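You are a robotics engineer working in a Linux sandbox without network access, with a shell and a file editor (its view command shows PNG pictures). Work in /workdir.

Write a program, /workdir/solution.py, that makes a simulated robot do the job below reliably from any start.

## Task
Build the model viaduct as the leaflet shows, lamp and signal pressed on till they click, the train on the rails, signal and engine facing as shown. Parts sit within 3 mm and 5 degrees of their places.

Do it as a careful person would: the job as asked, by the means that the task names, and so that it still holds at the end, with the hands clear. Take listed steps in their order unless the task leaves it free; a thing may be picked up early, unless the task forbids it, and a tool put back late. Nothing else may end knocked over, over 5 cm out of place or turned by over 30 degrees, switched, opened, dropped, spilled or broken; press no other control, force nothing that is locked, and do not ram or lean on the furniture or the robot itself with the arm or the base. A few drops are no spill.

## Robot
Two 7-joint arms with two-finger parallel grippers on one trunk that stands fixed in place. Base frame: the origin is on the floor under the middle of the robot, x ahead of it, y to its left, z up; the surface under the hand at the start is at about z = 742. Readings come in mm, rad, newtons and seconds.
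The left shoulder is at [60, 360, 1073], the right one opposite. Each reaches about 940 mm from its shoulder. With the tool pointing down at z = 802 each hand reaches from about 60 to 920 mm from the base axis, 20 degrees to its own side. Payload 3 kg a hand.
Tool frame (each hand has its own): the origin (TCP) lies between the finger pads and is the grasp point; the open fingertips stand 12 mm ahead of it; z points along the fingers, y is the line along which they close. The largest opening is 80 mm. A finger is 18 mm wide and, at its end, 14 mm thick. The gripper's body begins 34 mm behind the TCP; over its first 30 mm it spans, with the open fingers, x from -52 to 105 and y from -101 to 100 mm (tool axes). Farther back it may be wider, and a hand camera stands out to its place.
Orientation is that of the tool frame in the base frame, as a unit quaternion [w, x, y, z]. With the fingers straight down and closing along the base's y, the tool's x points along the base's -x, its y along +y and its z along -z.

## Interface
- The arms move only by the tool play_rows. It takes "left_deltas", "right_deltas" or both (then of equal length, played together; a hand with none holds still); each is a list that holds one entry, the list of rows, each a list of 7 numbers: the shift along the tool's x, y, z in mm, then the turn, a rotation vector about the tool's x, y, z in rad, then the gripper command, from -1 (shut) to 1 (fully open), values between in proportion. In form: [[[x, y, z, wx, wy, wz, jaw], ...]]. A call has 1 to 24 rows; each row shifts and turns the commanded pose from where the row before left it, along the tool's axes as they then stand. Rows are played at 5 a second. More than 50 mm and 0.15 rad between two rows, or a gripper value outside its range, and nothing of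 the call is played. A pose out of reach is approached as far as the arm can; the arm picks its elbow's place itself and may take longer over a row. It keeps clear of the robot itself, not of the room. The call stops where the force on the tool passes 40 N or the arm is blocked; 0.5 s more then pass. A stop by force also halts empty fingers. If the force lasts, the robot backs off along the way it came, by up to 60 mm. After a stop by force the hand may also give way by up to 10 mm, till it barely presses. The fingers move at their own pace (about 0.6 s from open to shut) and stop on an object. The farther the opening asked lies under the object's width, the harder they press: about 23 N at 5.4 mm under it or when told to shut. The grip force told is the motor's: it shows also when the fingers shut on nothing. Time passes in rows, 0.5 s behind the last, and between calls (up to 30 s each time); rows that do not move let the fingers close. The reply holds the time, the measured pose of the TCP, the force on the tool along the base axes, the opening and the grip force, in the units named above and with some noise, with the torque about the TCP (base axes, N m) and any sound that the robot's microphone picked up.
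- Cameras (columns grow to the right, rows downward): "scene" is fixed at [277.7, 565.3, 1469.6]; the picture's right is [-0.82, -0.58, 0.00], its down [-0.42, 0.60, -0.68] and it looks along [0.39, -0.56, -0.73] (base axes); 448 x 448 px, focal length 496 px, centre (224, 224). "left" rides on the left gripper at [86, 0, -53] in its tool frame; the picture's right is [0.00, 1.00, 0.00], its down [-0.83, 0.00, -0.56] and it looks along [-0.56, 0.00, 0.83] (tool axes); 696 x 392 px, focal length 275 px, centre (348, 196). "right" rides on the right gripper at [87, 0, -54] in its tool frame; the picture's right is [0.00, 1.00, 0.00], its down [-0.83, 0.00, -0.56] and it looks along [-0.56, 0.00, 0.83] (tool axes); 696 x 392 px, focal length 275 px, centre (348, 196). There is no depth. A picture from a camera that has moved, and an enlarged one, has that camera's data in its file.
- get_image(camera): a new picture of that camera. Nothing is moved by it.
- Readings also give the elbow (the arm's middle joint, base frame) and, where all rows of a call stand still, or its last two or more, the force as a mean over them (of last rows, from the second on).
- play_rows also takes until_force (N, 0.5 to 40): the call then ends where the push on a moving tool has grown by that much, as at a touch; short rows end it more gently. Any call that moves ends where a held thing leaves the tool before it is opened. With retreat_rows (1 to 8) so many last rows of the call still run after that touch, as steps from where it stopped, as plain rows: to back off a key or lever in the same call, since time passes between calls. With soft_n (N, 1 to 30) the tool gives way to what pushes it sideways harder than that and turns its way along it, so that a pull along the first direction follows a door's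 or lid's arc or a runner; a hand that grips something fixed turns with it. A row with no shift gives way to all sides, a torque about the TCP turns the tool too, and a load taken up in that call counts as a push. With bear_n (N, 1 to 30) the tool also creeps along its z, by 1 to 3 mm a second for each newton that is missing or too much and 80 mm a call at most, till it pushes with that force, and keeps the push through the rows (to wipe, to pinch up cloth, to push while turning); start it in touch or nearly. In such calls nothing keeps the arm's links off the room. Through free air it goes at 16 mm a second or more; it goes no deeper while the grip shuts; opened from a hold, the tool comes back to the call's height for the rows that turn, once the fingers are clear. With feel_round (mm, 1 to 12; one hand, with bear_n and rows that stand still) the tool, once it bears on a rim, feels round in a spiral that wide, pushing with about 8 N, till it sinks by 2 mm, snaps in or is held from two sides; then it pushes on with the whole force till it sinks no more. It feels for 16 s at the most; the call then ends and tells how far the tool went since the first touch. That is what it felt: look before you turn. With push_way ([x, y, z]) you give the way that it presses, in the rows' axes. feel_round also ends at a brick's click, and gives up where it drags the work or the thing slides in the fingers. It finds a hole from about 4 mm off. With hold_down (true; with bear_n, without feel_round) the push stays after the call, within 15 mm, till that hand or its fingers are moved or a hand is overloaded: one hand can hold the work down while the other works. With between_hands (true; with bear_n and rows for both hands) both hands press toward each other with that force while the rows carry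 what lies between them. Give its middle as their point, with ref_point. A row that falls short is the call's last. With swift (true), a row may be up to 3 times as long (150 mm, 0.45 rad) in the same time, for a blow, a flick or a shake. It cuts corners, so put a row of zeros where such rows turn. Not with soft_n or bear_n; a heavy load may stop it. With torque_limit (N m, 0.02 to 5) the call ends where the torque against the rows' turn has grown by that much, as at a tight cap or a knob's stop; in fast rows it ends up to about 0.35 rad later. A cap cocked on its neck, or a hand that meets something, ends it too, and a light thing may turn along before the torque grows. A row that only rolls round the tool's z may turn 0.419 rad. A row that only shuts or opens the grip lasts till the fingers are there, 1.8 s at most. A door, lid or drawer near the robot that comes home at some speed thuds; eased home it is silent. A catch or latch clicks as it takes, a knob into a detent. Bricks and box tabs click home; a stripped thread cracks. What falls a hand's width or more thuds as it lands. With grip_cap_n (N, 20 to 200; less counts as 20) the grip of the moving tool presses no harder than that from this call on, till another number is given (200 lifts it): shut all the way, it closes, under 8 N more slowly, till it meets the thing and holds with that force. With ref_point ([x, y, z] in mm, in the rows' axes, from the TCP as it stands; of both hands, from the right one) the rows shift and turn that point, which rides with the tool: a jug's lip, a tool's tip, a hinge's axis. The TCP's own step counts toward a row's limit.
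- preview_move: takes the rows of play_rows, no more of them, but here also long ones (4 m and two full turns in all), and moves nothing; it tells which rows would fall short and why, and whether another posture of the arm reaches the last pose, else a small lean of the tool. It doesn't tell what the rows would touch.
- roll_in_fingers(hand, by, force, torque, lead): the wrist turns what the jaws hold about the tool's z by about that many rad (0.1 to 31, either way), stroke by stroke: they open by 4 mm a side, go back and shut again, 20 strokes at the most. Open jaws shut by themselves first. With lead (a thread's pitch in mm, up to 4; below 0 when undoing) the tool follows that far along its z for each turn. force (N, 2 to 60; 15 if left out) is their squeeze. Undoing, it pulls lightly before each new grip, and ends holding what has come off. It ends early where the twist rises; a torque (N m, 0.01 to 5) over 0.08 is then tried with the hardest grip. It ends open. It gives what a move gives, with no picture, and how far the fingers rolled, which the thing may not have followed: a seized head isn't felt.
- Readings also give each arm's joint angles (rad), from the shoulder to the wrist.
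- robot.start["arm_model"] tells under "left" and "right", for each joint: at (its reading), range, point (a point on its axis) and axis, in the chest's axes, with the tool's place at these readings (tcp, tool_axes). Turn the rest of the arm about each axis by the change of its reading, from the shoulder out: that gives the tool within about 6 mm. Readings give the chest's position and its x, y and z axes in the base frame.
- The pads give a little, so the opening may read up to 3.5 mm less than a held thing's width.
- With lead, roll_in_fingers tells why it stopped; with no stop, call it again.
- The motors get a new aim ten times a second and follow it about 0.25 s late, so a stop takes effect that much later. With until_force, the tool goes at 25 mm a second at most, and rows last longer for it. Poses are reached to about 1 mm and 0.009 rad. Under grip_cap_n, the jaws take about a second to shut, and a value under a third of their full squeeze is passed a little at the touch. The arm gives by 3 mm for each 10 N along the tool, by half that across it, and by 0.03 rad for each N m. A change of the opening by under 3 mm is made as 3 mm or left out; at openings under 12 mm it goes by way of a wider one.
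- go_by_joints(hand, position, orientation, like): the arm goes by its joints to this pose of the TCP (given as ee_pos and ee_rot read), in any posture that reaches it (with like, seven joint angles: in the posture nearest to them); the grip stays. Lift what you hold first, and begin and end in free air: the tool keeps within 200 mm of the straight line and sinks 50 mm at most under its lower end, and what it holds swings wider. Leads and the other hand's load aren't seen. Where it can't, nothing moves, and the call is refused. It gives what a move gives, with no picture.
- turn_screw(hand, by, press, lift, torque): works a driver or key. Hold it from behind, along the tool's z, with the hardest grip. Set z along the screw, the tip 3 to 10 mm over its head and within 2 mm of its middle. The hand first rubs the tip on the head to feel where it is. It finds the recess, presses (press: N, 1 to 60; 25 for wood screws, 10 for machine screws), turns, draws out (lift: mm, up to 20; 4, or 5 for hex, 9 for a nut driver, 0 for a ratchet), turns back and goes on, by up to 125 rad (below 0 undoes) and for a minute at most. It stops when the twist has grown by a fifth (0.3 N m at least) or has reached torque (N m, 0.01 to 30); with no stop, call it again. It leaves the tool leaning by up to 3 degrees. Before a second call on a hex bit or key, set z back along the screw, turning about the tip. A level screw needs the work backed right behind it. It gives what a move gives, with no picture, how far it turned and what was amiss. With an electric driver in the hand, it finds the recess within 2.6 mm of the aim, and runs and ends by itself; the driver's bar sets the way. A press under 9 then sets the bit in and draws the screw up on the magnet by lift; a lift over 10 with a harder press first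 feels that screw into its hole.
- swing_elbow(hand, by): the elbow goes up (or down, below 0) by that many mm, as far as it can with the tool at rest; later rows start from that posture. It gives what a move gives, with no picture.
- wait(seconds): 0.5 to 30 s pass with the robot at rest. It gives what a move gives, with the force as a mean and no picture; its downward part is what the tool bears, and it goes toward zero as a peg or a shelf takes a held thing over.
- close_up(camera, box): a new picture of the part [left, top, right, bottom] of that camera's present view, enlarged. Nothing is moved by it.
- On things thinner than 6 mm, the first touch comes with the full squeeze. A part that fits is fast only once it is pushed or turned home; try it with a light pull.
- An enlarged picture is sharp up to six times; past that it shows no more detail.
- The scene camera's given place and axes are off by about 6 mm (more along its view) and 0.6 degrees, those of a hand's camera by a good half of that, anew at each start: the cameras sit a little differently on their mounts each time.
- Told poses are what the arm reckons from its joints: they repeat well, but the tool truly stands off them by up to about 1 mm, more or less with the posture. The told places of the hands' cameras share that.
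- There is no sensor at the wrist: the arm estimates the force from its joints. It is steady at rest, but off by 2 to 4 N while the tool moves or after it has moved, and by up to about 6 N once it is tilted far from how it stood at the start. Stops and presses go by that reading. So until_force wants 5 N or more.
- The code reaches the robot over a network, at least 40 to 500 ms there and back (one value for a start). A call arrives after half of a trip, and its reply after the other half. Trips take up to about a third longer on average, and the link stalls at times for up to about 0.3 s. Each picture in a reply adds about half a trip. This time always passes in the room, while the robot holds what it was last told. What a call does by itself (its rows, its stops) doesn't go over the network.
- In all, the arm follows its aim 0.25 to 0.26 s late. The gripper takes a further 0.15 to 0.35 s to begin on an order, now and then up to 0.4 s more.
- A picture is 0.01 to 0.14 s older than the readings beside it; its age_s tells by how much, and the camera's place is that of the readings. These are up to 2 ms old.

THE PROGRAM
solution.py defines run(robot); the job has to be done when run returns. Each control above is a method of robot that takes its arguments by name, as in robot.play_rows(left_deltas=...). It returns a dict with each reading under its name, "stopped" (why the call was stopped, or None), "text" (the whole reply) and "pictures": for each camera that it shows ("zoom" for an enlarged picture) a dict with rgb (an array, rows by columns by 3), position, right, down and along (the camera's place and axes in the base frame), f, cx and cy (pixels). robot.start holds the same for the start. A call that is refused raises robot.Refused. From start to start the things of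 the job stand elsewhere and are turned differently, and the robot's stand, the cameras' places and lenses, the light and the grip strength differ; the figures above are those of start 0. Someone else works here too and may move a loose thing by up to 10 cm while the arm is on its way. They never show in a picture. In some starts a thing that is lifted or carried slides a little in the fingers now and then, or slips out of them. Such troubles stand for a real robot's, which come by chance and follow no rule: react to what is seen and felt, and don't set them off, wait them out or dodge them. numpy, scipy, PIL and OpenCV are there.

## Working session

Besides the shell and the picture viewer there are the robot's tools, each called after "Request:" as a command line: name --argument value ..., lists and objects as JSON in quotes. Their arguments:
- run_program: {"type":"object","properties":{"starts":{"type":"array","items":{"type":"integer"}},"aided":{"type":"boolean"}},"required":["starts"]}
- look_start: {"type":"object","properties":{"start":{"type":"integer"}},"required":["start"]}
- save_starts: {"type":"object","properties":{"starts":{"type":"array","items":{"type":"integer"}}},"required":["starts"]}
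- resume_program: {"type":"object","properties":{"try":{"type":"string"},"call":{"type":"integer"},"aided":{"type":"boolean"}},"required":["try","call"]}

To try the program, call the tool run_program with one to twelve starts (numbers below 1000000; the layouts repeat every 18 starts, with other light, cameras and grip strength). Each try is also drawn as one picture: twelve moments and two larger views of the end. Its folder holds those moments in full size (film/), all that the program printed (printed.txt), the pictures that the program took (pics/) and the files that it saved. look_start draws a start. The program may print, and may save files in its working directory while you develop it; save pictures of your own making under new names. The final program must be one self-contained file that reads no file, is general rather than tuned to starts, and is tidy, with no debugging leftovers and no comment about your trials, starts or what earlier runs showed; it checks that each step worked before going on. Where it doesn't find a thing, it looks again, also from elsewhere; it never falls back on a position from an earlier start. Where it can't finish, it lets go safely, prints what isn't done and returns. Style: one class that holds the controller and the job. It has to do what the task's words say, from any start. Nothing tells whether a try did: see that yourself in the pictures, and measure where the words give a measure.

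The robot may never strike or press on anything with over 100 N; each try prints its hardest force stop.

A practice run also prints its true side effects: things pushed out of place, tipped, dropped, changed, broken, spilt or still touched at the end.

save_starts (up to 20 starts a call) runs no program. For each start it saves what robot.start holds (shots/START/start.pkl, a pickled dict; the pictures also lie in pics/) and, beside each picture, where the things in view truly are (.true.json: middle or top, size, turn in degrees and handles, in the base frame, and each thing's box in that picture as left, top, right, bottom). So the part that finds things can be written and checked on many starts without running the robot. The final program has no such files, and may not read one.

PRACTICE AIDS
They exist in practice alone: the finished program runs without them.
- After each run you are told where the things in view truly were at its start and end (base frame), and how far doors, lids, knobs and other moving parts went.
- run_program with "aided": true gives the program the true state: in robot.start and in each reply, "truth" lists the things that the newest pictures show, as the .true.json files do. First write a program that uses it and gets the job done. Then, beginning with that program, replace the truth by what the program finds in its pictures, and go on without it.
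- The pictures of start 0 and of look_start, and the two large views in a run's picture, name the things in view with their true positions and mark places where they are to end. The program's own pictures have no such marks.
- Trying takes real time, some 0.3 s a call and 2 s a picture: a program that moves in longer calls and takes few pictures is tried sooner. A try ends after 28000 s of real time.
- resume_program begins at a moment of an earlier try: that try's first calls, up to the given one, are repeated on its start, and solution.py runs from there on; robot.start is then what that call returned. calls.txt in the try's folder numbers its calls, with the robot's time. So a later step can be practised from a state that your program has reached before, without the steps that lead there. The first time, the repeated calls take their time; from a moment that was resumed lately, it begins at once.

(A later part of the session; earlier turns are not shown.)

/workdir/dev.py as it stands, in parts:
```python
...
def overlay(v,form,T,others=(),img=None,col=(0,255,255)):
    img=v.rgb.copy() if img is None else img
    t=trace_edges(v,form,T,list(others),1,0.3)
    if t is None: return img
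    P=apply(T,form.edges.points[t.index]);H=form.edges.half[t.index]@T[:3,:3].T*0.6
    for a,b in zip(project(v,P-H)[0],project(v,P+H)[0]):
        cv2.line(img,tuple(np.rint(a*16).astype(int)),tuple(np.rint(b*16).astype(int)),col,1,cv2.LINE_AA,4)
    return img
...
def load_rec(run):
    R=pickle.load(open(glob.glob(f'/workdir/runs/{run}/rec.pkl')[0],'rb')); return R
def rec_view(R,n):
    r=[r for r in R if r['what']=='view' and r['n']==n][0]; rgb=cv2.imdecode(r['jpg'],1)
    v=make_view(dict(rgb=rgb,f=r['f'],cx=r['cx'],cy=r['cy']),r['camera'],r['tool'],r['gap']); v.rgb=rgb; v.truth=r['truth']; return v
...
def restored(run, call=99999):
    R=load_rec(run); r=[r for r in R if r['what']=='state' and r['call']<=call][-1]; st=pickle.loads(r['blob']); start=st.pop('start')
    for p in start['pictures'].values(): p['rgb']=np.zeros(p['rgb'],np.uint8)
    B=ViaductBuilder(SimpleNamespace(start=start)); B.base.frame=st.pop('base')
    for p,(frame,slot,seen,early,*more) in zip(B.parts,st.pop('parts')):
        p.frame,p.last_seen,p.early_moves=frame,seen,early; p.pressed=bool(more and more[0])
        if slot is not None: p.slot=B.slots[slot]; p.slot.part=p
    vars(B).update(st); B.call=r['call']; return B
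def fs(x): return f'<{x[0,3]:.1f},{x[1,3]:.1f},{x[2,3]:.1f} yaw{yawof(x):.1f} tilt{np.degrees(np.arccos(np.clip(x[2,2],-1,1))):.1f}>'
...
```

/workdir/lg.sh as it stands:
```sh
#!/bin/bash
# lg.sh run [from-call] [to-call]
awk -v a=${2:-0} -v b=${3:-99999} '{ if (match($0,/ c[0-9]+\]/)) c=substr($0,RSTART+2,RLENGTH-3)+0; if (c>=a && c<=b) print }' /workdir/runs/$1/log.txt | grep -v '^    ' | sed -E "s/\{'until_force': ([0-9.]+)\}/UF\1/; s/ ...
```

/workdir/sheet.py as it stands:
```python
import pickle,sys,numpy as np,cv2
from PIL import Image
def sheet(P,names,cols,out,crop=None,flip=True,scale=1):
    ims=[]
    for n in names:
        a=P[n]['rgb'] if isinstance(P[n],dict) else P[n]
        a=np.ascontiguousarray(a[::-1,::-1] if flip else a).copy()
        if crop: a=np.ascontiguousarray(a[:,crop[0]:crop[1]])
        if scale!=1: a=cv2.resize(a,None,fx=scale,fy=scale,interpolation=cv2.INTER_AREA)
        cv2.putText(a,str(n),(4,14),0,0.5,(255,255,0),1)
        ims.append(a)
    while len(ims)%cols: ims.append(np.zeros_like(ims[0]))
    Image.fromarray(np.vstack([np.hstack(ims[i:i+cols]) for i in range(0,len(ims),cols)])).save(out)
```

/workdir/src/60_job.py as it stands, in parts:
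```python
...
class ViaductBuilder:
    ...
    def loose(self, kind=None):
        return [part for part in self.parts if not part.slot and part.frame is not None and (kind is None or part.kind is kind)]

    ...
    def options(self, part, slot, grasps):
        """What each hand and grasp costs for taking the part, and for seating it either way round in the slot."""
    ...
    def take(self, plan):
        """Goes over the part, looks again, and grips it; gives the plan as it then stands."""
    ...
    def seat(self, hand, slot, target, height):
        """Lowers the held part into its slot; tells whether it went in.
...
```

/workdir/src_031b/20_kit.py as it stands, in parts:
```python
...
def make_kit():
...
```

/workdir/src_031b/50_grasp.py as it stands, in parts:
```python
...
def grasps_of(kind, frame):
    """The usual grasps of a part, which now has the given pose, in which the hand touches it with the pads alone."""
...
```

Request:
run_program --starts '[51,54,56,57,58,59,60]'

```text
start 51: the program ran to its end; ended at 1299 s after 536 calls; force stops 0; side effects: none; picture: runs/033_start51/film.png
truly, at the start (base frame, mm): scenic river base middle [693.0, -65.0, 750.0], turned -90.0 degrees; tall brick abutment middle [766.0, 249.0, 789.0], turned -46.0 degrees; brick pier middle [603.0, 250.0, 771.0], turned -146.0 degrees; long brick parapet middle [619.0, -302.0, 751.0], turned -88.0 degrees; tall brick abutment middle [504.0, 273.0, 788.0], turned 13.0 degrees; brick pier middle [636.0, 150.0, 771.0], turned 160.0 degrees; long brick parapet middle [650.0, -330.0, 751.0], turned -90.0 degrees; brick arch middle [708.0, 120.0, 762.0], turned 176.0 degrees; brick arch middle [566.0, 137.0, 762.0], turned -98.0 degrees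; brick arch middle [685.0, 233.0, 762.0], turned -99.0 degrees; viaduct deck middle [540.0, -42.0, 753.0], turned -109.0 degrees; railway track middle [550.0, -331.0, 748.0], turned -105.0 degrees; model steam engine middle [808.0, -354.0, 762.0], turned 58.0 degrees; model coal wagon middle [732.0, -293.0, 756.0], turned -26.0 degrees; model lineside hut middle [795.0, -3.0, 757.0], turned 177.0 degrees; model lamp post middle [702.0, -354.0, 748.0], turned 83.0 degrees
truly, at the end (base frame, mm): scenic river base middle [693.0, -65.0, 750.0], turned -90.0 degrees; tall brick abutment middle [693.0, 41.0, 799.0], turned 90.0 degrees; brick pier middle [693.0, -100.0, 781.0], turned 90.0 degrees; long brick parapet middle [715.0, -65.0, 860.0], turned -90.0 degrees; tall brick abutment middle [693.0, -171.0, 799.0], turned -90.0 degrees; brick pier middle [693.0, -30.0, 781.0], turned -90.0 degrees; long brick parapet middle [672.0, -65.0, 860.0], turned -90.0 degrees; brick arch middle [693.0, -65.0, 826.0], turned 90.0 degrees; brick arch middle [693.0, 6.0, 826.0], turned -90.0 degrees; brick arch middle [693.0, -134.0, 826.0], turned -90.0 degrees; viaduct deck middle [693.0, -65.0, 852.0], turned -90.0 degrees; railway track middle [694.0, -64.0, 858.0], turned -90.0 degrees; model steam engine middle [693.0, -100.0, 881.0], turned -90.0 degrees; model coal wagon middle [694.0, -30.0, 875.0], turned -90.0 degrees; model lineside hut middle [649.0, 5.0, 767.0], turned -90.0 degrees; model lamp post middle [715.0, 38.0, 881.0], turned 91.0 degrees

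start 54: the program ran to its end; ended at 1190 s after 518 calls; force stops 0; side effects: none; picture: runs/033_start54/film.png
truly, at the start (base frame, mm): scenic river base middle [643.0, -15.0, 750.0], turned -90.0 degrees; tall brick abutment middle [797.0, 299.0, 789.0], turned 100.0 degrees; brick pier middle [609.0, 278.0, 771.0], turned -57.0 degrees; long brick parapet middle [586.0, -254.0, 751.0], turned -73.0 degrees; tall brick abutment middle [744.0, 169.0, 789.0], turned 107.0 degrees; brick pier middle [754.0, 53.0, 771.0], turned -85.0 degrees; long brick parapet middle [750.0, -282.0, 751.0], turned -3.0 degrees; brick arch middle [463.0, 289.0, 762.0], turned 89.0 degrees; brick arch middle [462.0, 199.0, 761.0], turned 165.0 degrees; brick arch middle [663.0, 199.0, 762.0], turned 60.0 degrees; viaduct deck middle [528.0, -16.0, 753.0], turned -95.0 degrees; railway track middle [486.0, -277.0, 748.0], turned -108.0 degrees; model steam engine middle [751.0, -131.0, 762.0], turned -152.0 degrees; model coal wagon middle [741.0, -65.0, 756.0], turned -110.0 degrees; model lineside hut middle [585.0, 182.0, 757.0], turned 4.0 degrees; model lamp post middle [708.0, -238.0, 748.0], turned 172.0 degrees
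truly, at the end (base frame, mm): scenic river base middle [643.0, -15.0, 750.0], turned -90.0 degrees; tall brick abutment middle [643.0, -121.0, 799.0], turned -90.0 degrees; brick pier middle [643.0, 20.0, 781.0], turned -90.0 degrees; long brick parapet middle [622.0, -16.0, 860.0], turned -90.0 degrees; tall brick abutment middle [643.0, 91.0, 799.0], turned 90.0 degrees; brick pier middle [643.0, -50.0, 781.0], turned -90.0 degrees; long brick parapet middle [665.0, -18.0, 863.0], turned 90.0 degrees; brick arch middle [642.0, -16.0, 826.0], turned 90.0 degrees; brick arch middle [643.0, 54.0, 826.0], turned -90.0 degrees; brick arch middle [643.0, -86.0, 826.0], turned 91.0 degrees; viaduct deck middle [643.0, -16.0, 852.0], turned -90.0 degrees; railway track middle [643.0, -16.0, 858.0], turned -90.0 degrees; model steam engine middle [644.0, -52.0, 881.0], turned -90.0 degrees; model coal wagon middle [643.0, 20.0, 875.0], turned -90.0 degrees; model lineside hut middle [599.0, 55.0, 767.0], turned 90.0 degrees; model lamp post middle [665.0, 87.0, 881.0], turned 90.0 degrees

start 56: the program ran to its end; ended at 1013 s after 458 calls; force stops 0; side effects: none; picture: runs/033_start56/film.png
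truly, at the start (base frame, mm): scenic river base middle [743.0, -65.0, 750.0], turned -90.0 degrees; tall brick abutment middle [773.0, 170.0, 789.0], turned 5.0 degrees; brick pier middle [840.0, 78.0, 771.0], turned -19.0 degrees; long brick parapet middle [651.0, -338.0, 751.0], turned -89.0 degrees; tall brick abutment middle [867.0, 197.0, 789.0], turned 7.0 degrees; brick pier middle [907.0, 275.0, 771.0], turned 17.0 degrees; long brick parapet middle [686.0, -303.0, 751.0], turned -95.0 degrees; brick arch middle [683.0, 235.0, 762.0], turned -77.0 degrees; brick arch middle [562.0, 117.0, 761.0], turned -124.0 degrees; brick arch middle [785.0, 260.0, 762.0], turned 49.0 degrees; viaduct deck middle [559.0, -52.0, 752.0], turned -135.0 degrees; railway track middle [603.0, -325.0, 748.0], turned -91.0 degrees; model steam engine middle [851.0, -194.0, 762.0], turned 66.0 degrees; model coal wagon middle [783.0, -250.0, 756.0], turned 129.0 degrees; model lineside hut middle [677.0, 143.0, 757.0], turned -13.0 degrees; model lamp post middle [834.0, -293.0, 748.0], turned 86.0 degrees
truly, at the end (base frame, mm): scenic river base middle [743.0, -65.0, 750.0], turned -90.0 degrees; tall brick abutment middle [743.0, 41.0, 799.0], turned 90.0 degrees; brick pier middle [743.0, -30.0, 781.0], turned -90.0 degrees; long brick parapet middle [721.0, -64.0, 860.0], turned -90.0 degrees; tall brick abutment middle [743.0, -171.0, 799.0], turned -90.0 degrees; brick pier middle [743.0, -100.0, 781.0], turned -90.0 degrees; long brick parapet middle [764.0, -64.0, 860.0], turned -90.0 degrees; brick arch middle [743.0, -135.0, 826.0], turned -90.0 degrees; brick arch middle [743.0, 5.0, 826.0], turned -90.0 degrees; brick arch middle [743.0, -65.0, 826.0],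 turned -90.0 degrees; viaduct deck middle [743.0, -64.0, 852.0], turned -90.0 degrees; railway track middle [743.0, -64.0, 858.0], turned 90.0 degrees; model steam engine middle [744.0, -99.0, 881.0], turned -90.0 degrees; model coal wagon middle [743.0, -29.0, 875.0], turned 90.0 degrees; model lineside hut middle [699.0, 5.0, 767.0], turned 90.0 degrees; model lamp post middle [764.0, 39.0, 881.0], turned 90.0 degrees

start 57: the program ran to its end; ended at 967 s after 445 calls; force stops 0; side effects: none; picture: runs/033_start57/film.png
truly, at the start (base frame, mm): scenic river base middle [671.0, -27.0, 750.0], turned -73.0 degrees; tall brick abutment middle [697.0, 276.0, 789.0], turned 68.0 degrees; brick pier middle [607.0, 200.0, 771.0], turned -82.0 degrees; long brick parapet middle [633.0, -287.0, 751.0], turned -90.0 degrees; tall brick abutment middle [609.0, 273.0, 789.0], turned -108.0 degrees; brick pier middle [681.0, 210.0, 771.0], turned 140.0 degrees; long brick parapet middle [587.0, -336.0, 751.0], turned -93.0 degrees; brick arch middle [473.0, 300.0, 762.0], turned -67.0 degrees; brick arch middle [508.0, 200.0, 762.0], turned -92.0 degrees; brick arch middle [604.0, 336.0, 762.0], turned 176.0 degrees; viaduct deck middle [525.0, -91.0, 753.0], turned -89.0 degrees; railway track middle [472.0, -326.0, 748.0], turned 129.0 degrees; model steam engine middle [702.0, -245.0, 762.0], turned 148.0 degrees; model coal wagon middle [760.0, -372.0, 756.0], turned 115.0 degrees; model lineside hut middle [513.0, 95.0, 757.0], turned -22.0 degrees; model lamp post middle [710.0, -303.0, 748.0], turned 53.0 degrees
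truly, at the end (base frame, mm): scenic river base middle [672.0, -27.0, 750.0], turned -73.0 degrees; tall brick abutment middle [640.0, 74.0, 799.0], turned 107.0 degrees; brick pier middle [682.0, -61.0, 781.0], turned -73.0 degrees; long brick parapet middle [691.0, -21.0, 860.0], turned 108.0 degrees; tall brick abutment middle [703.0, -129.0, 799.0], turned -73.0 degrees; brick pier middle [661.0, 6.0, 781.0], turned 108.0 degrees; long brick parapet middle [650.0, -33.0, 860.0], turned 108.0 degrees; brick arch middle [650.0, 40.0, 826.0], turned -72.0 degrees; brick arch middle [671.0, -27.0, 826.0], turned -72.0 degrees; brick arch middle [692.0, -94.0, 826.0], turned 107.0 degrees; viaduct deck middle [671.0, -27.0, 852.0], turned -72.0 degrees; railway track middle [671.0, -27.0, 858.0], turned 108.0 degrees; model steam engine middle [682.0, -60.0, 881.0], turned -72.0 degrees; model coal wagon middle [660.0, 7.0, 875.0], turned -72.0 degrees; model lineside hut middle [609.0, 26.0, 767.0], turned -73.0 degrees; model lamp post middle [660.0, 78.0, 881.0], turned 107.0 degrees

start 58: the program ran to its end; ended at 1071 s after 502 calls; force stops 0; side effects: none; picture: runs/033_start58/film.png
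truly, at the start (base frame, mm): scenic river base middle [640.0, 75.0, 750.0], turned 93.0 degrees; tall brick abutment middle [773.0, 371.0, 789.0], turned -140.0 degrees; brick pier middle [743.0, 238.0, 771.0], turned 174.0 degrees; long brick parapet middle [530.0, -180.0, 751.0], turned -98.0 degrees; tall brick abutment middle [608.0, 457.0, 789.0], turned 85.0 degrees; brick pier middle [688.0, 369.0, 771.0], turned -44.0 degrees; long brick parapet middle [648.0, -170.0, 751.0], turned -86.0 degrees; brick arch middle [508.0, 410.0, 762.0], turned -87.0 degrees; brick arch middle [509.0, 302.0, 762.0], turned 106.0 degrees; brick arch middle [601.0, 365.0, 762.0], turned -79.0 degrees; viaduct deck middle [521.0, 83.0, 753.0], turned -91.0 degrees; railway track middle [471.0, -167.0, 748.0], turned -89.0 degrees; model steam engine middle [590.0, -294.0, 762.0], turned -4.0 degrees; model coal wagon middle [689.0, -261.0, 756.0], turned 83.0 degrees; model lineside hut middle [686.0, 287.0, 757.0], turned 19.0 degrees; model lamp post middle [773.0, 46.0, 750.0], turned 180.0 degrees
truly, at the end (base frame, mm): scenic river base middle [641.0, 75.0, 750.0], turned 93.0 degrees; tall brick abutment middle [636.0, 181.0, 799.0], turned 93.0 degrees; brick pier middle [642.0, 40.0, 781.0], turned 92.0 degrees; long brick parapet middle [663.0, 77.0, 860.0], turned -88.0 degrees; tall brick abutment middle [645.0, -31.0, 799.0], turned -87.0 degrees; brick pier middle [639.0, 110.0, 781.0], turned -87.0 degrees; long brick parapet middle [620.0, 75.0, 860.0], turned -88.0 degrees; brick arch middle [644.0, 6.0, 826.0], turned 93.0 degrees; brick arch middle [640.0, 75.0, 826.0], turned 92.0 degrees; viaduct deck middle [641.0, 76.0, 852.0], turned 92.0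 degrees; railway track middle [641.0, 76.0, 858.0], turned -88.0 degrees; model steam engine middle [640.0, 111.0, 881.0], turned 92.0 degrees; model coal wagon middle [643.0, 39.0, 875.0], turned 92.0 degrees; model lineside hut middle [688.0, 7.0, 767.0], turned -87.0 degrees; model lamp post middle [623.0, -27.0, 881.0], turned -88.0 degrees; model railway signal middle [615.0, 175.0, 882.0], turned 93.0 degrees

start 59: the program ran to its end; ended at 1220 s after 531 calls; force stops 0; side effects: none; picture: runs/033_start59/film.png
truly, at the start (base frame, mm): scenic river base middle [643.0, -15.0, 750.0], turned -90.0 degrees; tall brick abutment middle [787.0, 289.0, 789.0], turned -161.0 degrees; brick pier middle [695.0, 187.0, 771.0], turned 177.0 degrees; long brick parapet middle [556.0, -229.0, 751.0], turned -91.0 degrees; tall brick abutment middle [626.0, 187.0, 789.0], turned -111.0 degrees; brick pier middle [753.0, 180.0, 771.0], turned -168.0 degrees; long brick parapet middle [728.0, -360.0, 751.0], turned -12.0 degrees; brick arch middle [472.0, 310.0, 761.0], turned -32.0 degrees; brick arch middle [458.0, 180.0, 761.0], turned -33.0 degrees; brick arch middle [576.0, 298.0, 762.0], turned -91.0 degrees; viaduct deck middle [535.0, 0.0, 753.0], turned -87.0 degrees; railway track middle [474.0, -259.0, 748.0], turned -109.0 degrees; model steam engine middle [721.0, -209.0, 762.0], turned -152.0 degrees; model coal wagon middle [708.0, -271.0, 756.0], turned 157.0 degrees; model lineside hut middle [563.0, 207.0, 757.0], turned -157.0 degrees; model lamp post middle [780.0, -281.0, 748.0], turned 52.0 degrees
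truly, at the end (base frame, mm): scenic river base middle [643.0, -15.0, 750.0], turned -90.0 degrees; tall brick abutment middle [643.0, 91.0, 799.0], turned 90.0 degrees; brick pier middle [643.0, -50.0, 781.0], turned -90.0 degrees; long brick parapet middle [622.0, -16.0, 860.0], turned -90.0 degrees; tall brick abutment middle [643.0, -121.0, 799.0], turned -90.0 degrees; brick pier middle [643.0, 20.0, 781.0], turned 90.0 degrees; long brick parapet middle [666.0, -15.0, 860.0], turned -90.0 degrees; brick arch middle [644.0, -85.0, 826.0], turned -90.0 degrees; brick arch middle [643.0, 55.0, 826.0], turned 90.0 degrees; brick arch middle [643.0, -15.0, 826.0], turned 90.0 degrees; viaduct deck middle [644.0, -15.0, 852.0], turned -90.0 degrees; railway track middle [644.0, -15.0, 858.0], turned -90.0 degrees; model steam engine middle [644.0, -51.0, 881.0], turned -90.0 degrees; model coal wagon middle [645.0, 21.0, 875.0], turned 90.0 degrees; model lineside hut middle [599.0, 55.0, 767.0], turned 90.0 degrees; model lamp post middle [665.0, 88.0, 881.0], turned 90.0 degrees

start 60: the program ran to its end; ended at 985 s after 461 calls; force stops 0; side effects: none; picture: runs/033_start60/film.png
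truly, at the start (base frame, mm): scenic river base middle [707.0, -87.0, 750.0], turned -86.0 degrees; tall brick abutment middle [778.0, 295.0, 789.0], turned -142.0 degrees; brick pier middle [714.0, 271.0, 771.0], turned 13.0 degrees; long brick parapet middle [599.0, -364.0, 751.0], turned 84.0 degrees; tall brick abutment middle [764.0, 191.0, 789.0], turned -121.0 degrees; brick pier middle [682.0, 148.0, 771.0], turned -84.0 degrees; long brick parapet middle [727.0, -268.0, 751.0], turned -171.0 degrees; brick arch middle [512.0, 195.0, 761.0], turned -167.0 degrees; brick arch middle [514.0, 110.0, 762.0], turned 99.0 degrees; brick arch middle [666.0, 203.0, 762.0], turned -177.0 degrees; viaduct deck middle [527.0, -78.0, 752.0], turned -60.0 degrees; railway track middle [515.0, -389.0, 748.0], turned 64.0 degrees; model steam engine middle [810.0, -347.0, 762.0], turned 41.0 degrees; model coal wagon middle [539.0, -242.0, 756.0], turned 81.0 degrees; model lineside hut middle [526.0, 261.0, 757.0], turned 153.0 degrees; model lamp post middle [720.0, -353.0, 748.0], turned -58.0 degrees
truly, at the end (base frame, mm): scenic river base middle [707.0, -87.0, 750.0], turned -86.0 degrees; tall brick abutment middle [700.0, 19.0, 799.0], turned 94.0 degrees; brick pier middle [705.0, -51.0, 781.0], turned -86.0 degrees; long brick parapet middle [729.0, -85.0, 860.0], turned 94.0 degrees; tall brick abutment middle [714.0, -192.0, 799.0], turned -86.0 degrees; brick pier middle [709.0, -121.0, 781.0], turned -86.0 degrees; long brick parapet middle [686.0, -88.0, 860.0], turned -86.0 degrees; brick arch middle [702.0, -17.0, 826.0], turned 94.0 degrees; brick arch middle [712.0, -156.0, 826.0], turned -86.0 degrees; brick arch middle [707.0, -86.0, 826.0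], turned 94.0 degrees; viaduct deck middle [707.0, -86.0, 852.0], turned -86.0 degrees; railway track middle [707.0, -86.0, 858.0], turned 94.0 degrees; model steam engine middle [710.0, -121.0, 881.0], turned -86.0 degrees; model coal wagon middle [705.0, -50.0, 875.0], turned 94.0 degrees; model lineside hut middle [658.0, -20.0, 767.0], turned -87.0 degrees; model lamp post middle [722.0, 18.0, 881.0], turned 94.0 degrees
```

```bash
cd /workdir; W=175 ./lg.sh 033_start54 | awk '/PLAN parapet/{p=1} /PLAN lamp/{if(p)exit} p' | grep -v 'play . [0-9]* t=' | cut -c1-165; W=150 ./lg.sh 033_start54 | grep 'built.*parapet'; for s in 51 54 56 57 58 59 60; do echo == $s; W=150 ./lg.sh 033_start$s | grep -E 'MISHAP|leant|Error|passed|closely'; done
```

```text
[c252] PLAN parapet right cost 6.27 w 8.20 lean 15 15 from <750.1,-282.4,741.6 yaw176.8 tilt0.7> to slot
[c255] loose v65 parapet 0.78 <753.2,-282.8,742.9 yaw176.8 tilt1.1> d [ 3.2 -0.5 1.3] [0.1 0.8 0. ]
[c256] play r 4 UF10 t=540 [ 750.7 -283.1 804.5] err [-0. -1. 0.1] 0.08 F [0.7, -0.8, 1.4] gap 16.80 el 1247 
[c257] play r 10 UF7 t=543 [ 750.3 -283. 769. ] err [-0.4 -0.6 -0.4] 0.08 F [0.0, -0.1, 0.6] gap 16.80 el 1225 
[c262] load v66 parapet 0.69 <611.6,-64.9,877.5 yaw-89.6 tilt2.4> d [-0.4 -0.9 -2.2] [ 2.7 0.1 -0.1]
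[c262] site v66 asm 0.85 <643.9,-15.4,743.1 yaw-89.5 tilt0.3> d [ 0. -0. 0.] [-0. -0.1 -0. ]
[c264] play r 5 UF10 t=558 [666.2 -15.7 891.3] err [ 0.6 0.3 -0.3] 0.21 F [1.2, 1.8, -2.8] gap 7.00 el 1277 
[c265] load v67 parapet 0.85 <666.1,-15.0,862.9 yaw-89.5 tilt0.5> d [-0.1 -0.5 0.2] [0. 0.2 0. ]
[c265] site v67 asm 0.84 <643.9,-15.1,743.2 yaw-89.4 tilt0.2> d [-0. 0.2 0.1] [ 0.1 -0.1 0.1]
[c265] miss [1.4 0.5 0.5]
[c266] play r 1 UF10 t=560 [665.2 -16. 890.9] err [ 0.9 -0.5 0.5] 0.48 F [-0.3, 2.0, -2.0] gap 7.00 el 1278 
[c267] play r 11 UF7 t=562 [665.4 -15.7 880.3] err [ 1.1 -0.2 1.9] 0.31 F [-0.1, 1.0, 1.8] gap 7.00 el 1273 
[c267] landed -0.61
[c270] built v68 parapet 0.93 <665.9,-16.2,853.4 yaw-89.3 tilt0.9> d [ 0.9 -1.5 1.1] [-0.7 0. 0.1]
[c270] state 273
[c270] PLAN parapet right cost 6.29 w 8.20 lean 15 15 from <587.8,-253.2,742.5 yaw106.5 tilt2.5> to slot
[c272] loose v69 parapet 1.03 <587.9,-253.7,743.6 yaw106.6 tilt2.5> d [ 0.1 -0.5 1.1] [-0.4 -0.1 0.1]
[c273] play r 4 UF10 t=572 [ 585.2 -257.2 805.5] err [-0.9 -0.1 0.5] 0.46 F [1.0, 3.2, -2.3] gap 17.20 el 1315 
[c274] play r 10 UF7 t=574 [ 586.4 -256.9 771. ] err [-1.2 -0.2 1. ] 0.46 F [-0.1, 1.9, -2.4] gap 17.20 el 1293 
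[c278] load v70 parapet 0.76 <568.9,-63.6,879.6 yaw90.6 tilt0.8> d [-0. 1.5 -1.3] [1.1 0.1 0.2]
[c278] site v70 asm 0.65 <644.1,-16.0,743.0 yaw-89.7 tilt0.6> d [ 0.1 -0. -0.3] [-0. -0.1 0.3]
[c280] play r 5 UF10 t=588 [622.7 -19.2 892.1] err [ 0.5 -0.4 -0. ] 0.48 F [1.0, -0.3, -2.2] gap 7.00 el 1304 
[c281] load v71 parapet 0.77 <623.5,-15.9,863.7 yaw89.8 tilt1.5> d [ 0.1 -0.5 1.1] [-0.5 0.2 -0.1]
[c281] site v71 asm 0.66 <644.4,-15.2,742.4 yaw-89.7 tilt0.3> d [ 0.2 0.1 -0.1] [ 0.1 -0.2 0.2]
[c281] miss [1.5 1.3 3. ]
[c282] play r 1 UF10 t=589 [621.8 -18.1 888.8] err [ 0.3 0. -0.4] 0.63 F [-0.5, 1.3, -1.7] gap 7.00 el 1303 
[c283] play r 11 UF7 t=592 [622.4 -18. 879.5] err [0.9 0.1 0. ] 0.61 F [-2.5, 0.8, -0.7] gap 7.00 el 1299 STOP11
[c283] landed -0.19
[c286] built v72 parapet 0.78 <623.0,-12.2,850.9 yaw90.3 tilt0.1> d [ 0. 2.5 -0.5] [ 0.2 -0.1 -0.1]
[c286] state 319
[c270] built v68 parapet 0.93 <665.9,-16.2,853.4 yaw-89.3 tilt0.9> d [ 0.9 -1.5 1.1] [-0.7 0. 0.1]
[c286] built v72 parapet 0.78 <623.0,-12.2,850.9 yaw90.3 tilt0.1> d [ 0. 2.5 -0.5] [ 0.2 -0.1 -0.1]
[c381] built v88 parapet 0.65 <666.7,-17.5,852.4 yaw-89.0 tilt0.4> d [ 1.2 -1.9 0.2] [-0.6 0.1 0.8]
[c381] built v87 parapet 0.87 <623.0,-15.8,851.1 yaw-90.0 tilt0.9> d [ 0.3 -0.1 -1.3] [-0.3 -1.1 -0.1]
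[c386] built v89 parapet 0.65 <666.6,-19.5,852.0 yaw-89.1 tilt1.1> d [ 1.2 -3.2 -0.5] [-0.5 0.9 0.9]
[c386] built v90 parapet 0.86 <622.9,-16.1,851.2 yaw-90.1 tilt0.6> d [ 0.3 0. -1.5] [-0.1 -0.8 -0.1]
[c407] built v94 parapet 0.65 <666.6,-17.6,852.1 yaw-88.9 tilt0.4> d [ 1.3 -1.9 -0.2] [-0.2 0.1 1. ]
[c407] built v93 parapet 0.87 <622.8,-15.9,851.2 yaw-90.0 tilt1.0> d [ 0.3 -0. -1.3] [-0.4 -1.1 -0.1]
[c412] built v95 parapet 0.59 <665.7,-17.4,853.7 yaw-89.1 tilt1.4> d [ 0.5 -1. 0.7] [-0.3 1.3 0.9]
[c412] built v96 parapet 0.89 <623.0,-16.4,851.3 yaw-90.0 tilt0.8> d [ 0.4 0. -1.8] [-0.3 -0.9 -0.1]
[c418] built v98 parapet 0.58 <623.0,-15.6,851.0 yaw-90.0 tilt0.6> d [ 0. -0.4 0.3] [ 0. -1. -0.2]
[c453] built v108 parapet 0.68 <666.2,-17.7,852.8 yaw-89.4 tilt1.0> d [ 0.7 -1.9 0.8] [-1.1 0.5 0.4]
[c453] built v107 parapet 0.91 <623.0,-15.8,851.0 yaw-89.9 tilt0.8> d [ 0.2 -0.1 -1.1] [-0.3 -1. -0.1]
[c458] built v109 parapet 0.68 <665.4,-18.2,854.8 yaw-89.4 tilt1.5> d [ 0.1 -2. 1.4] [-1. 1.2 0.6]
[c458] built v110 parapet 0.86 <622.8,-15.9,852.4 yaw-89.9 tilt1.0> d [ 0.2 0.1 -1.1] [ 0.1 -0.9 0. ]
[c502] built v120 parapet 0.84 <623.0,-15.9,851.0 yaw-90.0 tilt0.8> d [ 0.2 -0.1 -1.1] [-0.4 -1. -0.1]
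[c507] built v123 parapet 0.90 <622.8,-16.2,851.7 yaw-90.0 tilt1.0> d [ 0.3 -0.2 -1.5] [-0.3 -1.2 -0. ]
== 51
[c214] MISHAP the arch slipped out of the fingers
[c232] closely arch [603.9 160.8 762.6] 4 [0.0, 0.59] <603.0,161.4,744.3 yaw76.8 tilt1.8>
[c525] closely parapet [714.9 -64.1 860.6] 4 [0.0, 0.9] <715.2,-64.7,851.5 yaw-90.2 tilt0.2>
[c535] closely engine [693.6 -98.7 882.2] 4 [0.0, 0.62, 0.54] <693.6,-100.6,862.2 yaw-90.2 tilt0.2>
== 54
[c397] MISHAP the wagon has swung round in the fingers
[c428] closely wagon [429.5 19. 754.8] 4 [0.0, 0.32] <429.3,9.6,738.4 yaw0.5 tilt1.4>
[c516] closely wagon [644.4 20.4 876.3] 4 [0.0, 0.65, 0.51] <643.8,20.0,863.9 yaw-90.0 tilt0.3>
== 56
== 57
[c163] MISHAP the arch is not where it was
== 58
[c122] MISHAP the pier slipped out of the fingers
[c455] MISHAP the engine slipped out of the fingers
[c474] closely engine [484.4 28. 761.8] 4 [0.0, 0.67] <484.3,28.4,743.2 yaw85.9 tilt1.2>
== 59
[c117] MISHAP the abutment slipped out of the fingers
[c233] MISHAP the arch slipped out of the fingers
[c269] MISHAP the arch is not where it was
[c288] closely arch [504.6 35.6 762.3] 4 [0.0, 0.81] <504.0,35.4,742.4 yaw83.5 tilt0.9>
== 60
[c460] closely wagon [704.1 -48.5 875.5] 4 [0.0, 0.45, 0.34] <704.5,-48.6,862.5 yaw-86.1 tilt0.6>
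```

```bash
cd /workdir; export OMP_NUM_THREADS=1 OPENBLAS_NUM_THREADS=1; cat > d58.py <<'EOF'
from dev import *
R=load_rec(sys.argv[1]); kit=make_kit(); ims={}
for n in map(int,sys.argv[2:]):
    v=rec_view(R,n); img=v.rgb.copy()
    for r in R:
        if r.get('n')==n and r['what'] in('load','built','loose'): img=overlay(v,kit[r['name']],r['frame'],img=img)
    ims[str(n)]=img
sheet(ims,list(ims),2,'v/fit.png')
EOF
python d58.py 033_start54 65 66 67 68 109 88
```

```text
(no output)
```

View /workdir/v/fit.png

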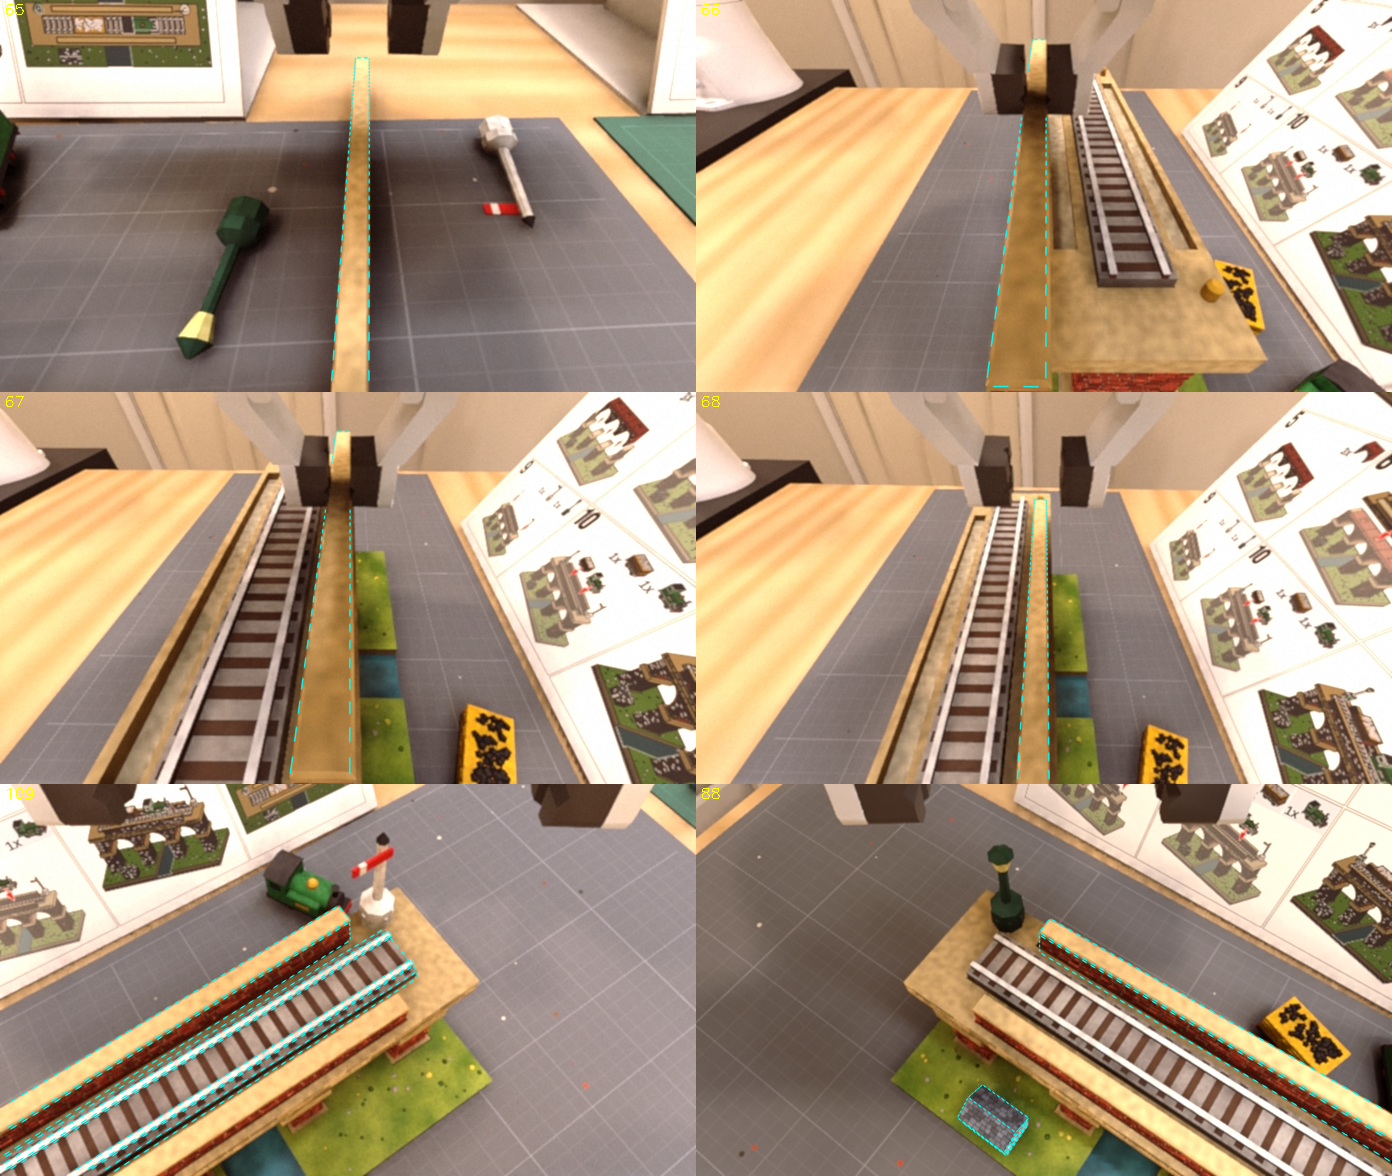

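```bash
cd /workdir; export OMP_NUM_THREADS=1 OPENBLAS_NUM_THREADS=1; cat > d59.py <<'EOF'
from dev import *
B=restored('033_start54',252); slot=B.slots[10]
for part in B.loose(slot.kind):
    o=B.options(part,slot,grasps_of(part.kind,part.frame)); tot=o.seat.min(0)+o.take+[g.cost for g in o.grasps]
    print(fs(part.frame))
    for i in np.argsort(tot.min(0))[:8]:
        g=o.grasps[i]; print('  rank',round(g.cost/.4),'x',g.frame[:3,3],'app',g.frame[:3,2],'toolx',g.frame[:3,0],'take',o.take[:,i],'seat',o.seat.min(0)[:,i])
EOF
python d59.py; grep -h -A14 'PLAN parapet.*to slot' runs/03[1-3]*/log.txt | grep -c 'PLAN parapet'; for f in runs/03[1-3]*/log.txt; do awk '/PLAN parapet.*to slot/{p=1} /PLAN [^p]/{p=0} p&&/landed/{printf "%s ",$NF} p&&/built/{printf "| "} END{print ""}' $f; done | paste -sd' ' | fold -w 200
```

```text
<750.1,-282.4,741.6 yaw176.8 tilt0.7>
  rank 2 x [ 2.93  0.   26.42] app [-0.26  0.   -0.97] toolx [ 0.97  0.   -0.26] take [ inf 0.41] seat [5.1  5.06]
  rank 2 x [ 2.93  0.   26.42] app [-0.26  0.   -0.97] toolx [-0.97  0.    0.26] take [ inf 0.41] seat [5.06 5.1 ]
  rank 2 x [-2.93  0.   26.42] app [ 0.26  0.   -0.97] toolx [ 0.97 -0.    0.26] take [ inf 0.43] seat [5.06 5.1 ]
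  rank 2 x [ 6.87  0.   27.39] app [-0.5   0.   -0.87] toolx [-0.87  0.    0.5 ] take [ inf 1.48] seat [5.66 5.66]
  rank 0 x [-11.13   0.    27.39] app [-0.5   0.   -0.87] toolx [-0.87  0.    0.5 ] take [ inf 1.48] seat [7.35 7.35]
  rank 2 x [ 6.87  0.   27.39] app [-0.5   0.   -0.87] toolx [ 0.87  0.   -0.5 ] take [ inf 2.21] seat [6.22 6.14]
  rank 1 x [-27.13   0.    27.39] app [-0.5   0.   -0.87] toolx [-0.87  0.    0.5 ] take [ inf 1.48] seat [7.35 7.35]
  rank 1 x [27.13  0.   27.39] app [ 0.5   0.   -0.87] toolx [ 0.87 -0.    0.5 ] take [ inf 1.52] seat [7.35 7.35]
<587.8,-253.2,742.5 yaw106.5 tilt2.5>
  rank 2 x [-2.93  0.   26.42] app [ 0.26  0.   -0.97] toolx [-0.97  0.   -0.26] take [ inf 0.43] seat [5.1  5.06]
  rank 2 x [ 2.93  0.   26.42] app [-0.26  0.   -0.97] toolx [-0.97  0.    0.26] take [ inf 0.43] seat [5.06 5.1 ]
  rank 2 x [-2.93  0.   26.42] app [ 0.26  0.   -0.97] toolx [ 0.97 -0.    0.26] take [ inf 0.43] seat [5.06 5.1 ]
  rank 2 x [-6.87  0.   27.39] app [ 0.5   0.   -0.87] toolx [ 0.87 -0.    0.5 ] take [ inf 1.51] seat [5.66 5.66]
  rank 2 x [-6.87  0.   27.39] app [ 0.5   0.   -0.87] toolx [-0.87  0.   -0.5 ] take [ inf 1.51] seat [6.22 6.14]
  rank 0 x [-11.13   0.    27.39] app [-0.5   0.   -0.87] toolx [-0.87  0.    0.5 ] take [inf 1.5] seat [7.35 7.35]
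  rank 0 x [11.13  0.   27.39] app [ 0.5   0.   -0.87] toolx [ 0.87 -0.    0.5 ] take [ inf 1.51] seat [7.35 7.35]
  rank 0 x [-24.87   0.    27.39] app [ 0.5   0.   -0.87] toolx [-0.87  0.   -0.5 ] take [ inf 1.51] seat [7.44 7.35]
34
 0.52 3.13 0.42 0.52 | -1.66 |  -0.78 | -0.55 |  -1.06 | 0.05 |   0.36 | 0.50 |  0.63 1.94 0.92 0.83 | -0.24 |  -1.89 | -0.50 |   -0.45 | 2.89 2.88 5.10 5.08 7.80 -0.01 |  0.15 | | | | | | | | |  0.39
 | 1.26 2.15 0.67 0.96 |  -1.28 | 0.63 3.33 3.14 0.53 |  -0.61 | -0.19 |  -0.16 | -1.42 |  0.34 | -0.02 |  5.13 4.84 2.92 0.75 | -0.30 |  0.44 | -0.78 |  -1.97 | 3.30 3.30 -0.70 | 
```

```bash
cd /workdir && ls && wc -l src/*.py && grep -n "def " src/60_job.py
```

```text
build.py
cal.pkl
d1.py
d10.py
d11.py
d12.py
d13.py
d14.py
d15.py
d16.py
d17.py
d18.py
d19.py
d2.py
d20.py
d21.py
d22.py
d23.py
d24.py
d25.py
d26.py
d27.py
d28.py
d29.py
d3.py
d30.py
d31.py
d32.py
d33.py
d34.py
d35.py
d36.py
d37.py
d38.py
d39.py
d4.py
d40.py
d41.py
d42.py
d43.py
d44.py
d45.py
d46.py
d47.py
d48.py
d49.py
d5.py
d50.py
d51.py
d52.py
d53.py
d54.py
d55.py
d56.py
d57.py
d58.py
d59.py
d6.py
d7.py
d8.py
d9.py
debug.py
dev.py
dims.py
e1.py
e70.py
e71.py
e72.py
e73.py
e74.py
e75.py
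e76.py
ed.py
lg.sh
lib0.py
mkset.py
mkset2.py
o1.txt
o2.txt
p40.py
p41.py
p42.py
p43.py
p44.py
p45.py
p46.py
p47.py
p48.py
p49.py
p50.py
p51.py
p52.py
p53.py
pics
pp.py
probe_head.py
runs
runsA.txt
runsB.txt
sheet.py
shots
showfit.py
sim.py
sm.sh
solution.py
src
src_013
src_015
src_018
src_019
src_021
src_029
src_031b
src_tmp0
src_tmp2
start0
t_col.py
t_col2.py
t_det.py
t_dims.py
t_false.py
t_far.py
t_feat.py
t_feat2.py
t_hut.py
t_ik.py
t_leaf.py
t_load.py
t_miss.py
t_plan.py
t_refit.py
t_score.py
t_score2.py
t_score3.py
t_surv.py
t_surv2.py
t_surv3.py
t_surv4.py
t_why.py
tab.py
v
vw.py
zf.py
zoomfit.py
    85 src/00_head.py
   197 src/10_solids.py
   190 src/20_kit.py
   171 src/30_fit.py
   418 src/35_find.py
    55 src/40_arm.py
   336 src/50_grasp.py
   982 src/60_job.py
  2434 total
11:def other_hand(hand):
18:    def __init__(self, robot):
45:    def things(self, but=()):
50:    def cloud(self, but=()):
53:    def built(self):
56:    def loose(self, kind=None):
59:    def lost(self):
62:    def on_model(self, point):
65:    def lose(self, part):
70:    def doubt(self, part):
75:    def enter(self, part, slot):
78:    def unseat(self, part):
82:    def move_model(self, frame):
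89:    def tool(self, hand):
93:    def gap(self, hand):
96:    def deltas(self, hand, way):
101:    def gets_through(self, hand, poses):
108:    def play(self, hand, poses, **options):
128:    def check_load(self, hand):
136:    def move(self, hand, *targets):
143:    def rise(self, hand, height):
146:    def back_off(self, hand):
150:    def feel_toward(self, hand, target, force, step, slack=np.inf):
161:    def set_jaws(self, hand, opening):
172:    def way_to(self, hand, target, room=0.3):
193:    def laden_skin(self, hand):
197:    def go(self, hand, target):
202:    def travel(self, hand, target):
214:    def wound_up(self, hand):
219:    def straighten(self, hand, target=None):
235:    def park(self, hand):
245:    def look(self, hand, points=None, zoom=1.0):
267:    def views_from(self, hand, spots, zoom, most=6):
281:    def find_bench(self):
296:    def sweep(self, hand, swing=0):
304:    def calibrate_camera(self, hand):
322:    def survey(self):
331:    def find_all(self, above, views):
341:    def find_lost(self, views, layer, area, usual=False, level=TABLE_Z):
364:    def times_fooled(self, kind, frame):
369:    def seated(self, views, part, slot, goal):
375:    def review(self, views):
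386:    def review_part(self, views, part):
400:    def bears_others(self, slot):
405:    def look_around(self, spot, swing):
412:    def search_in(self, views, area, swing=0):
421:    def follow_hints(self, swing):
434:    def look_closely(self, part, spot, swing, hint=None):
453:    def look_for_lost(self, swing):
465:    def measure_loose(self, hand, part):
482:    def measure_load(self, hand, view):
489:        def worth(fit):
505:    def measure_model(self, views, slot):
530:    def cloud_at_turn(self, slot, part):
537:    def free_spots(self, kind, cloud, aside=False):
544:        def worth(spot):
554:    def costs_at(self, kind, frame, grasps, cloud, seating=False):
557:    def take_costs(self, part, grasps, cloud):
560:    def options(self, part, slot, grasps):
569:    def makeshift_grasps(self, part, slot):
573:    def plan(self, options, spot=None, early=False):
593:    def best_plan(self, parts, slot, early=False):
613:    def plan_hand_over(self, part, slot):
635:    def cheapest_take(self, part, cloud):
639:    def last_slot_for(self, part):
642:    def move_aside(self, part):
645:    def dig_out(self, part):
660:    def rescue(self, part, slot):
672:    def next_move(self, slot):
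697:    def take(self, plan):
721:    def grip(self, hand, part, grasp, target):
731:    def look_at_load(self, hand, around=()):
739:    def release(self, hand):
745:    def set_down(self, hand, frame):
761:    def hand_over(self, plan):
776:    def line_up(self, hand, slot, twin, views, height):
797:    def land(self, hand, target, height, force=7, step=1.5, slack=3):
806:    def seat(self, hand, slot, target, height):
825:    def outlooks(self, hand, slot, over):
832:    def build_in(self, hand, slot, twin):
850:    def press_on(self, hand):
868:    def check_built_in(self, hand, slot, part, goal):
877:    def advance(self, slot):
897:    def inspect(self):
905:    def put_away(self, hand):
923:    def withdraw(self):
934:    def recover(self, spot, swing):
940:    def build(self):
967:    def run(self):
981:def run(robot):
```

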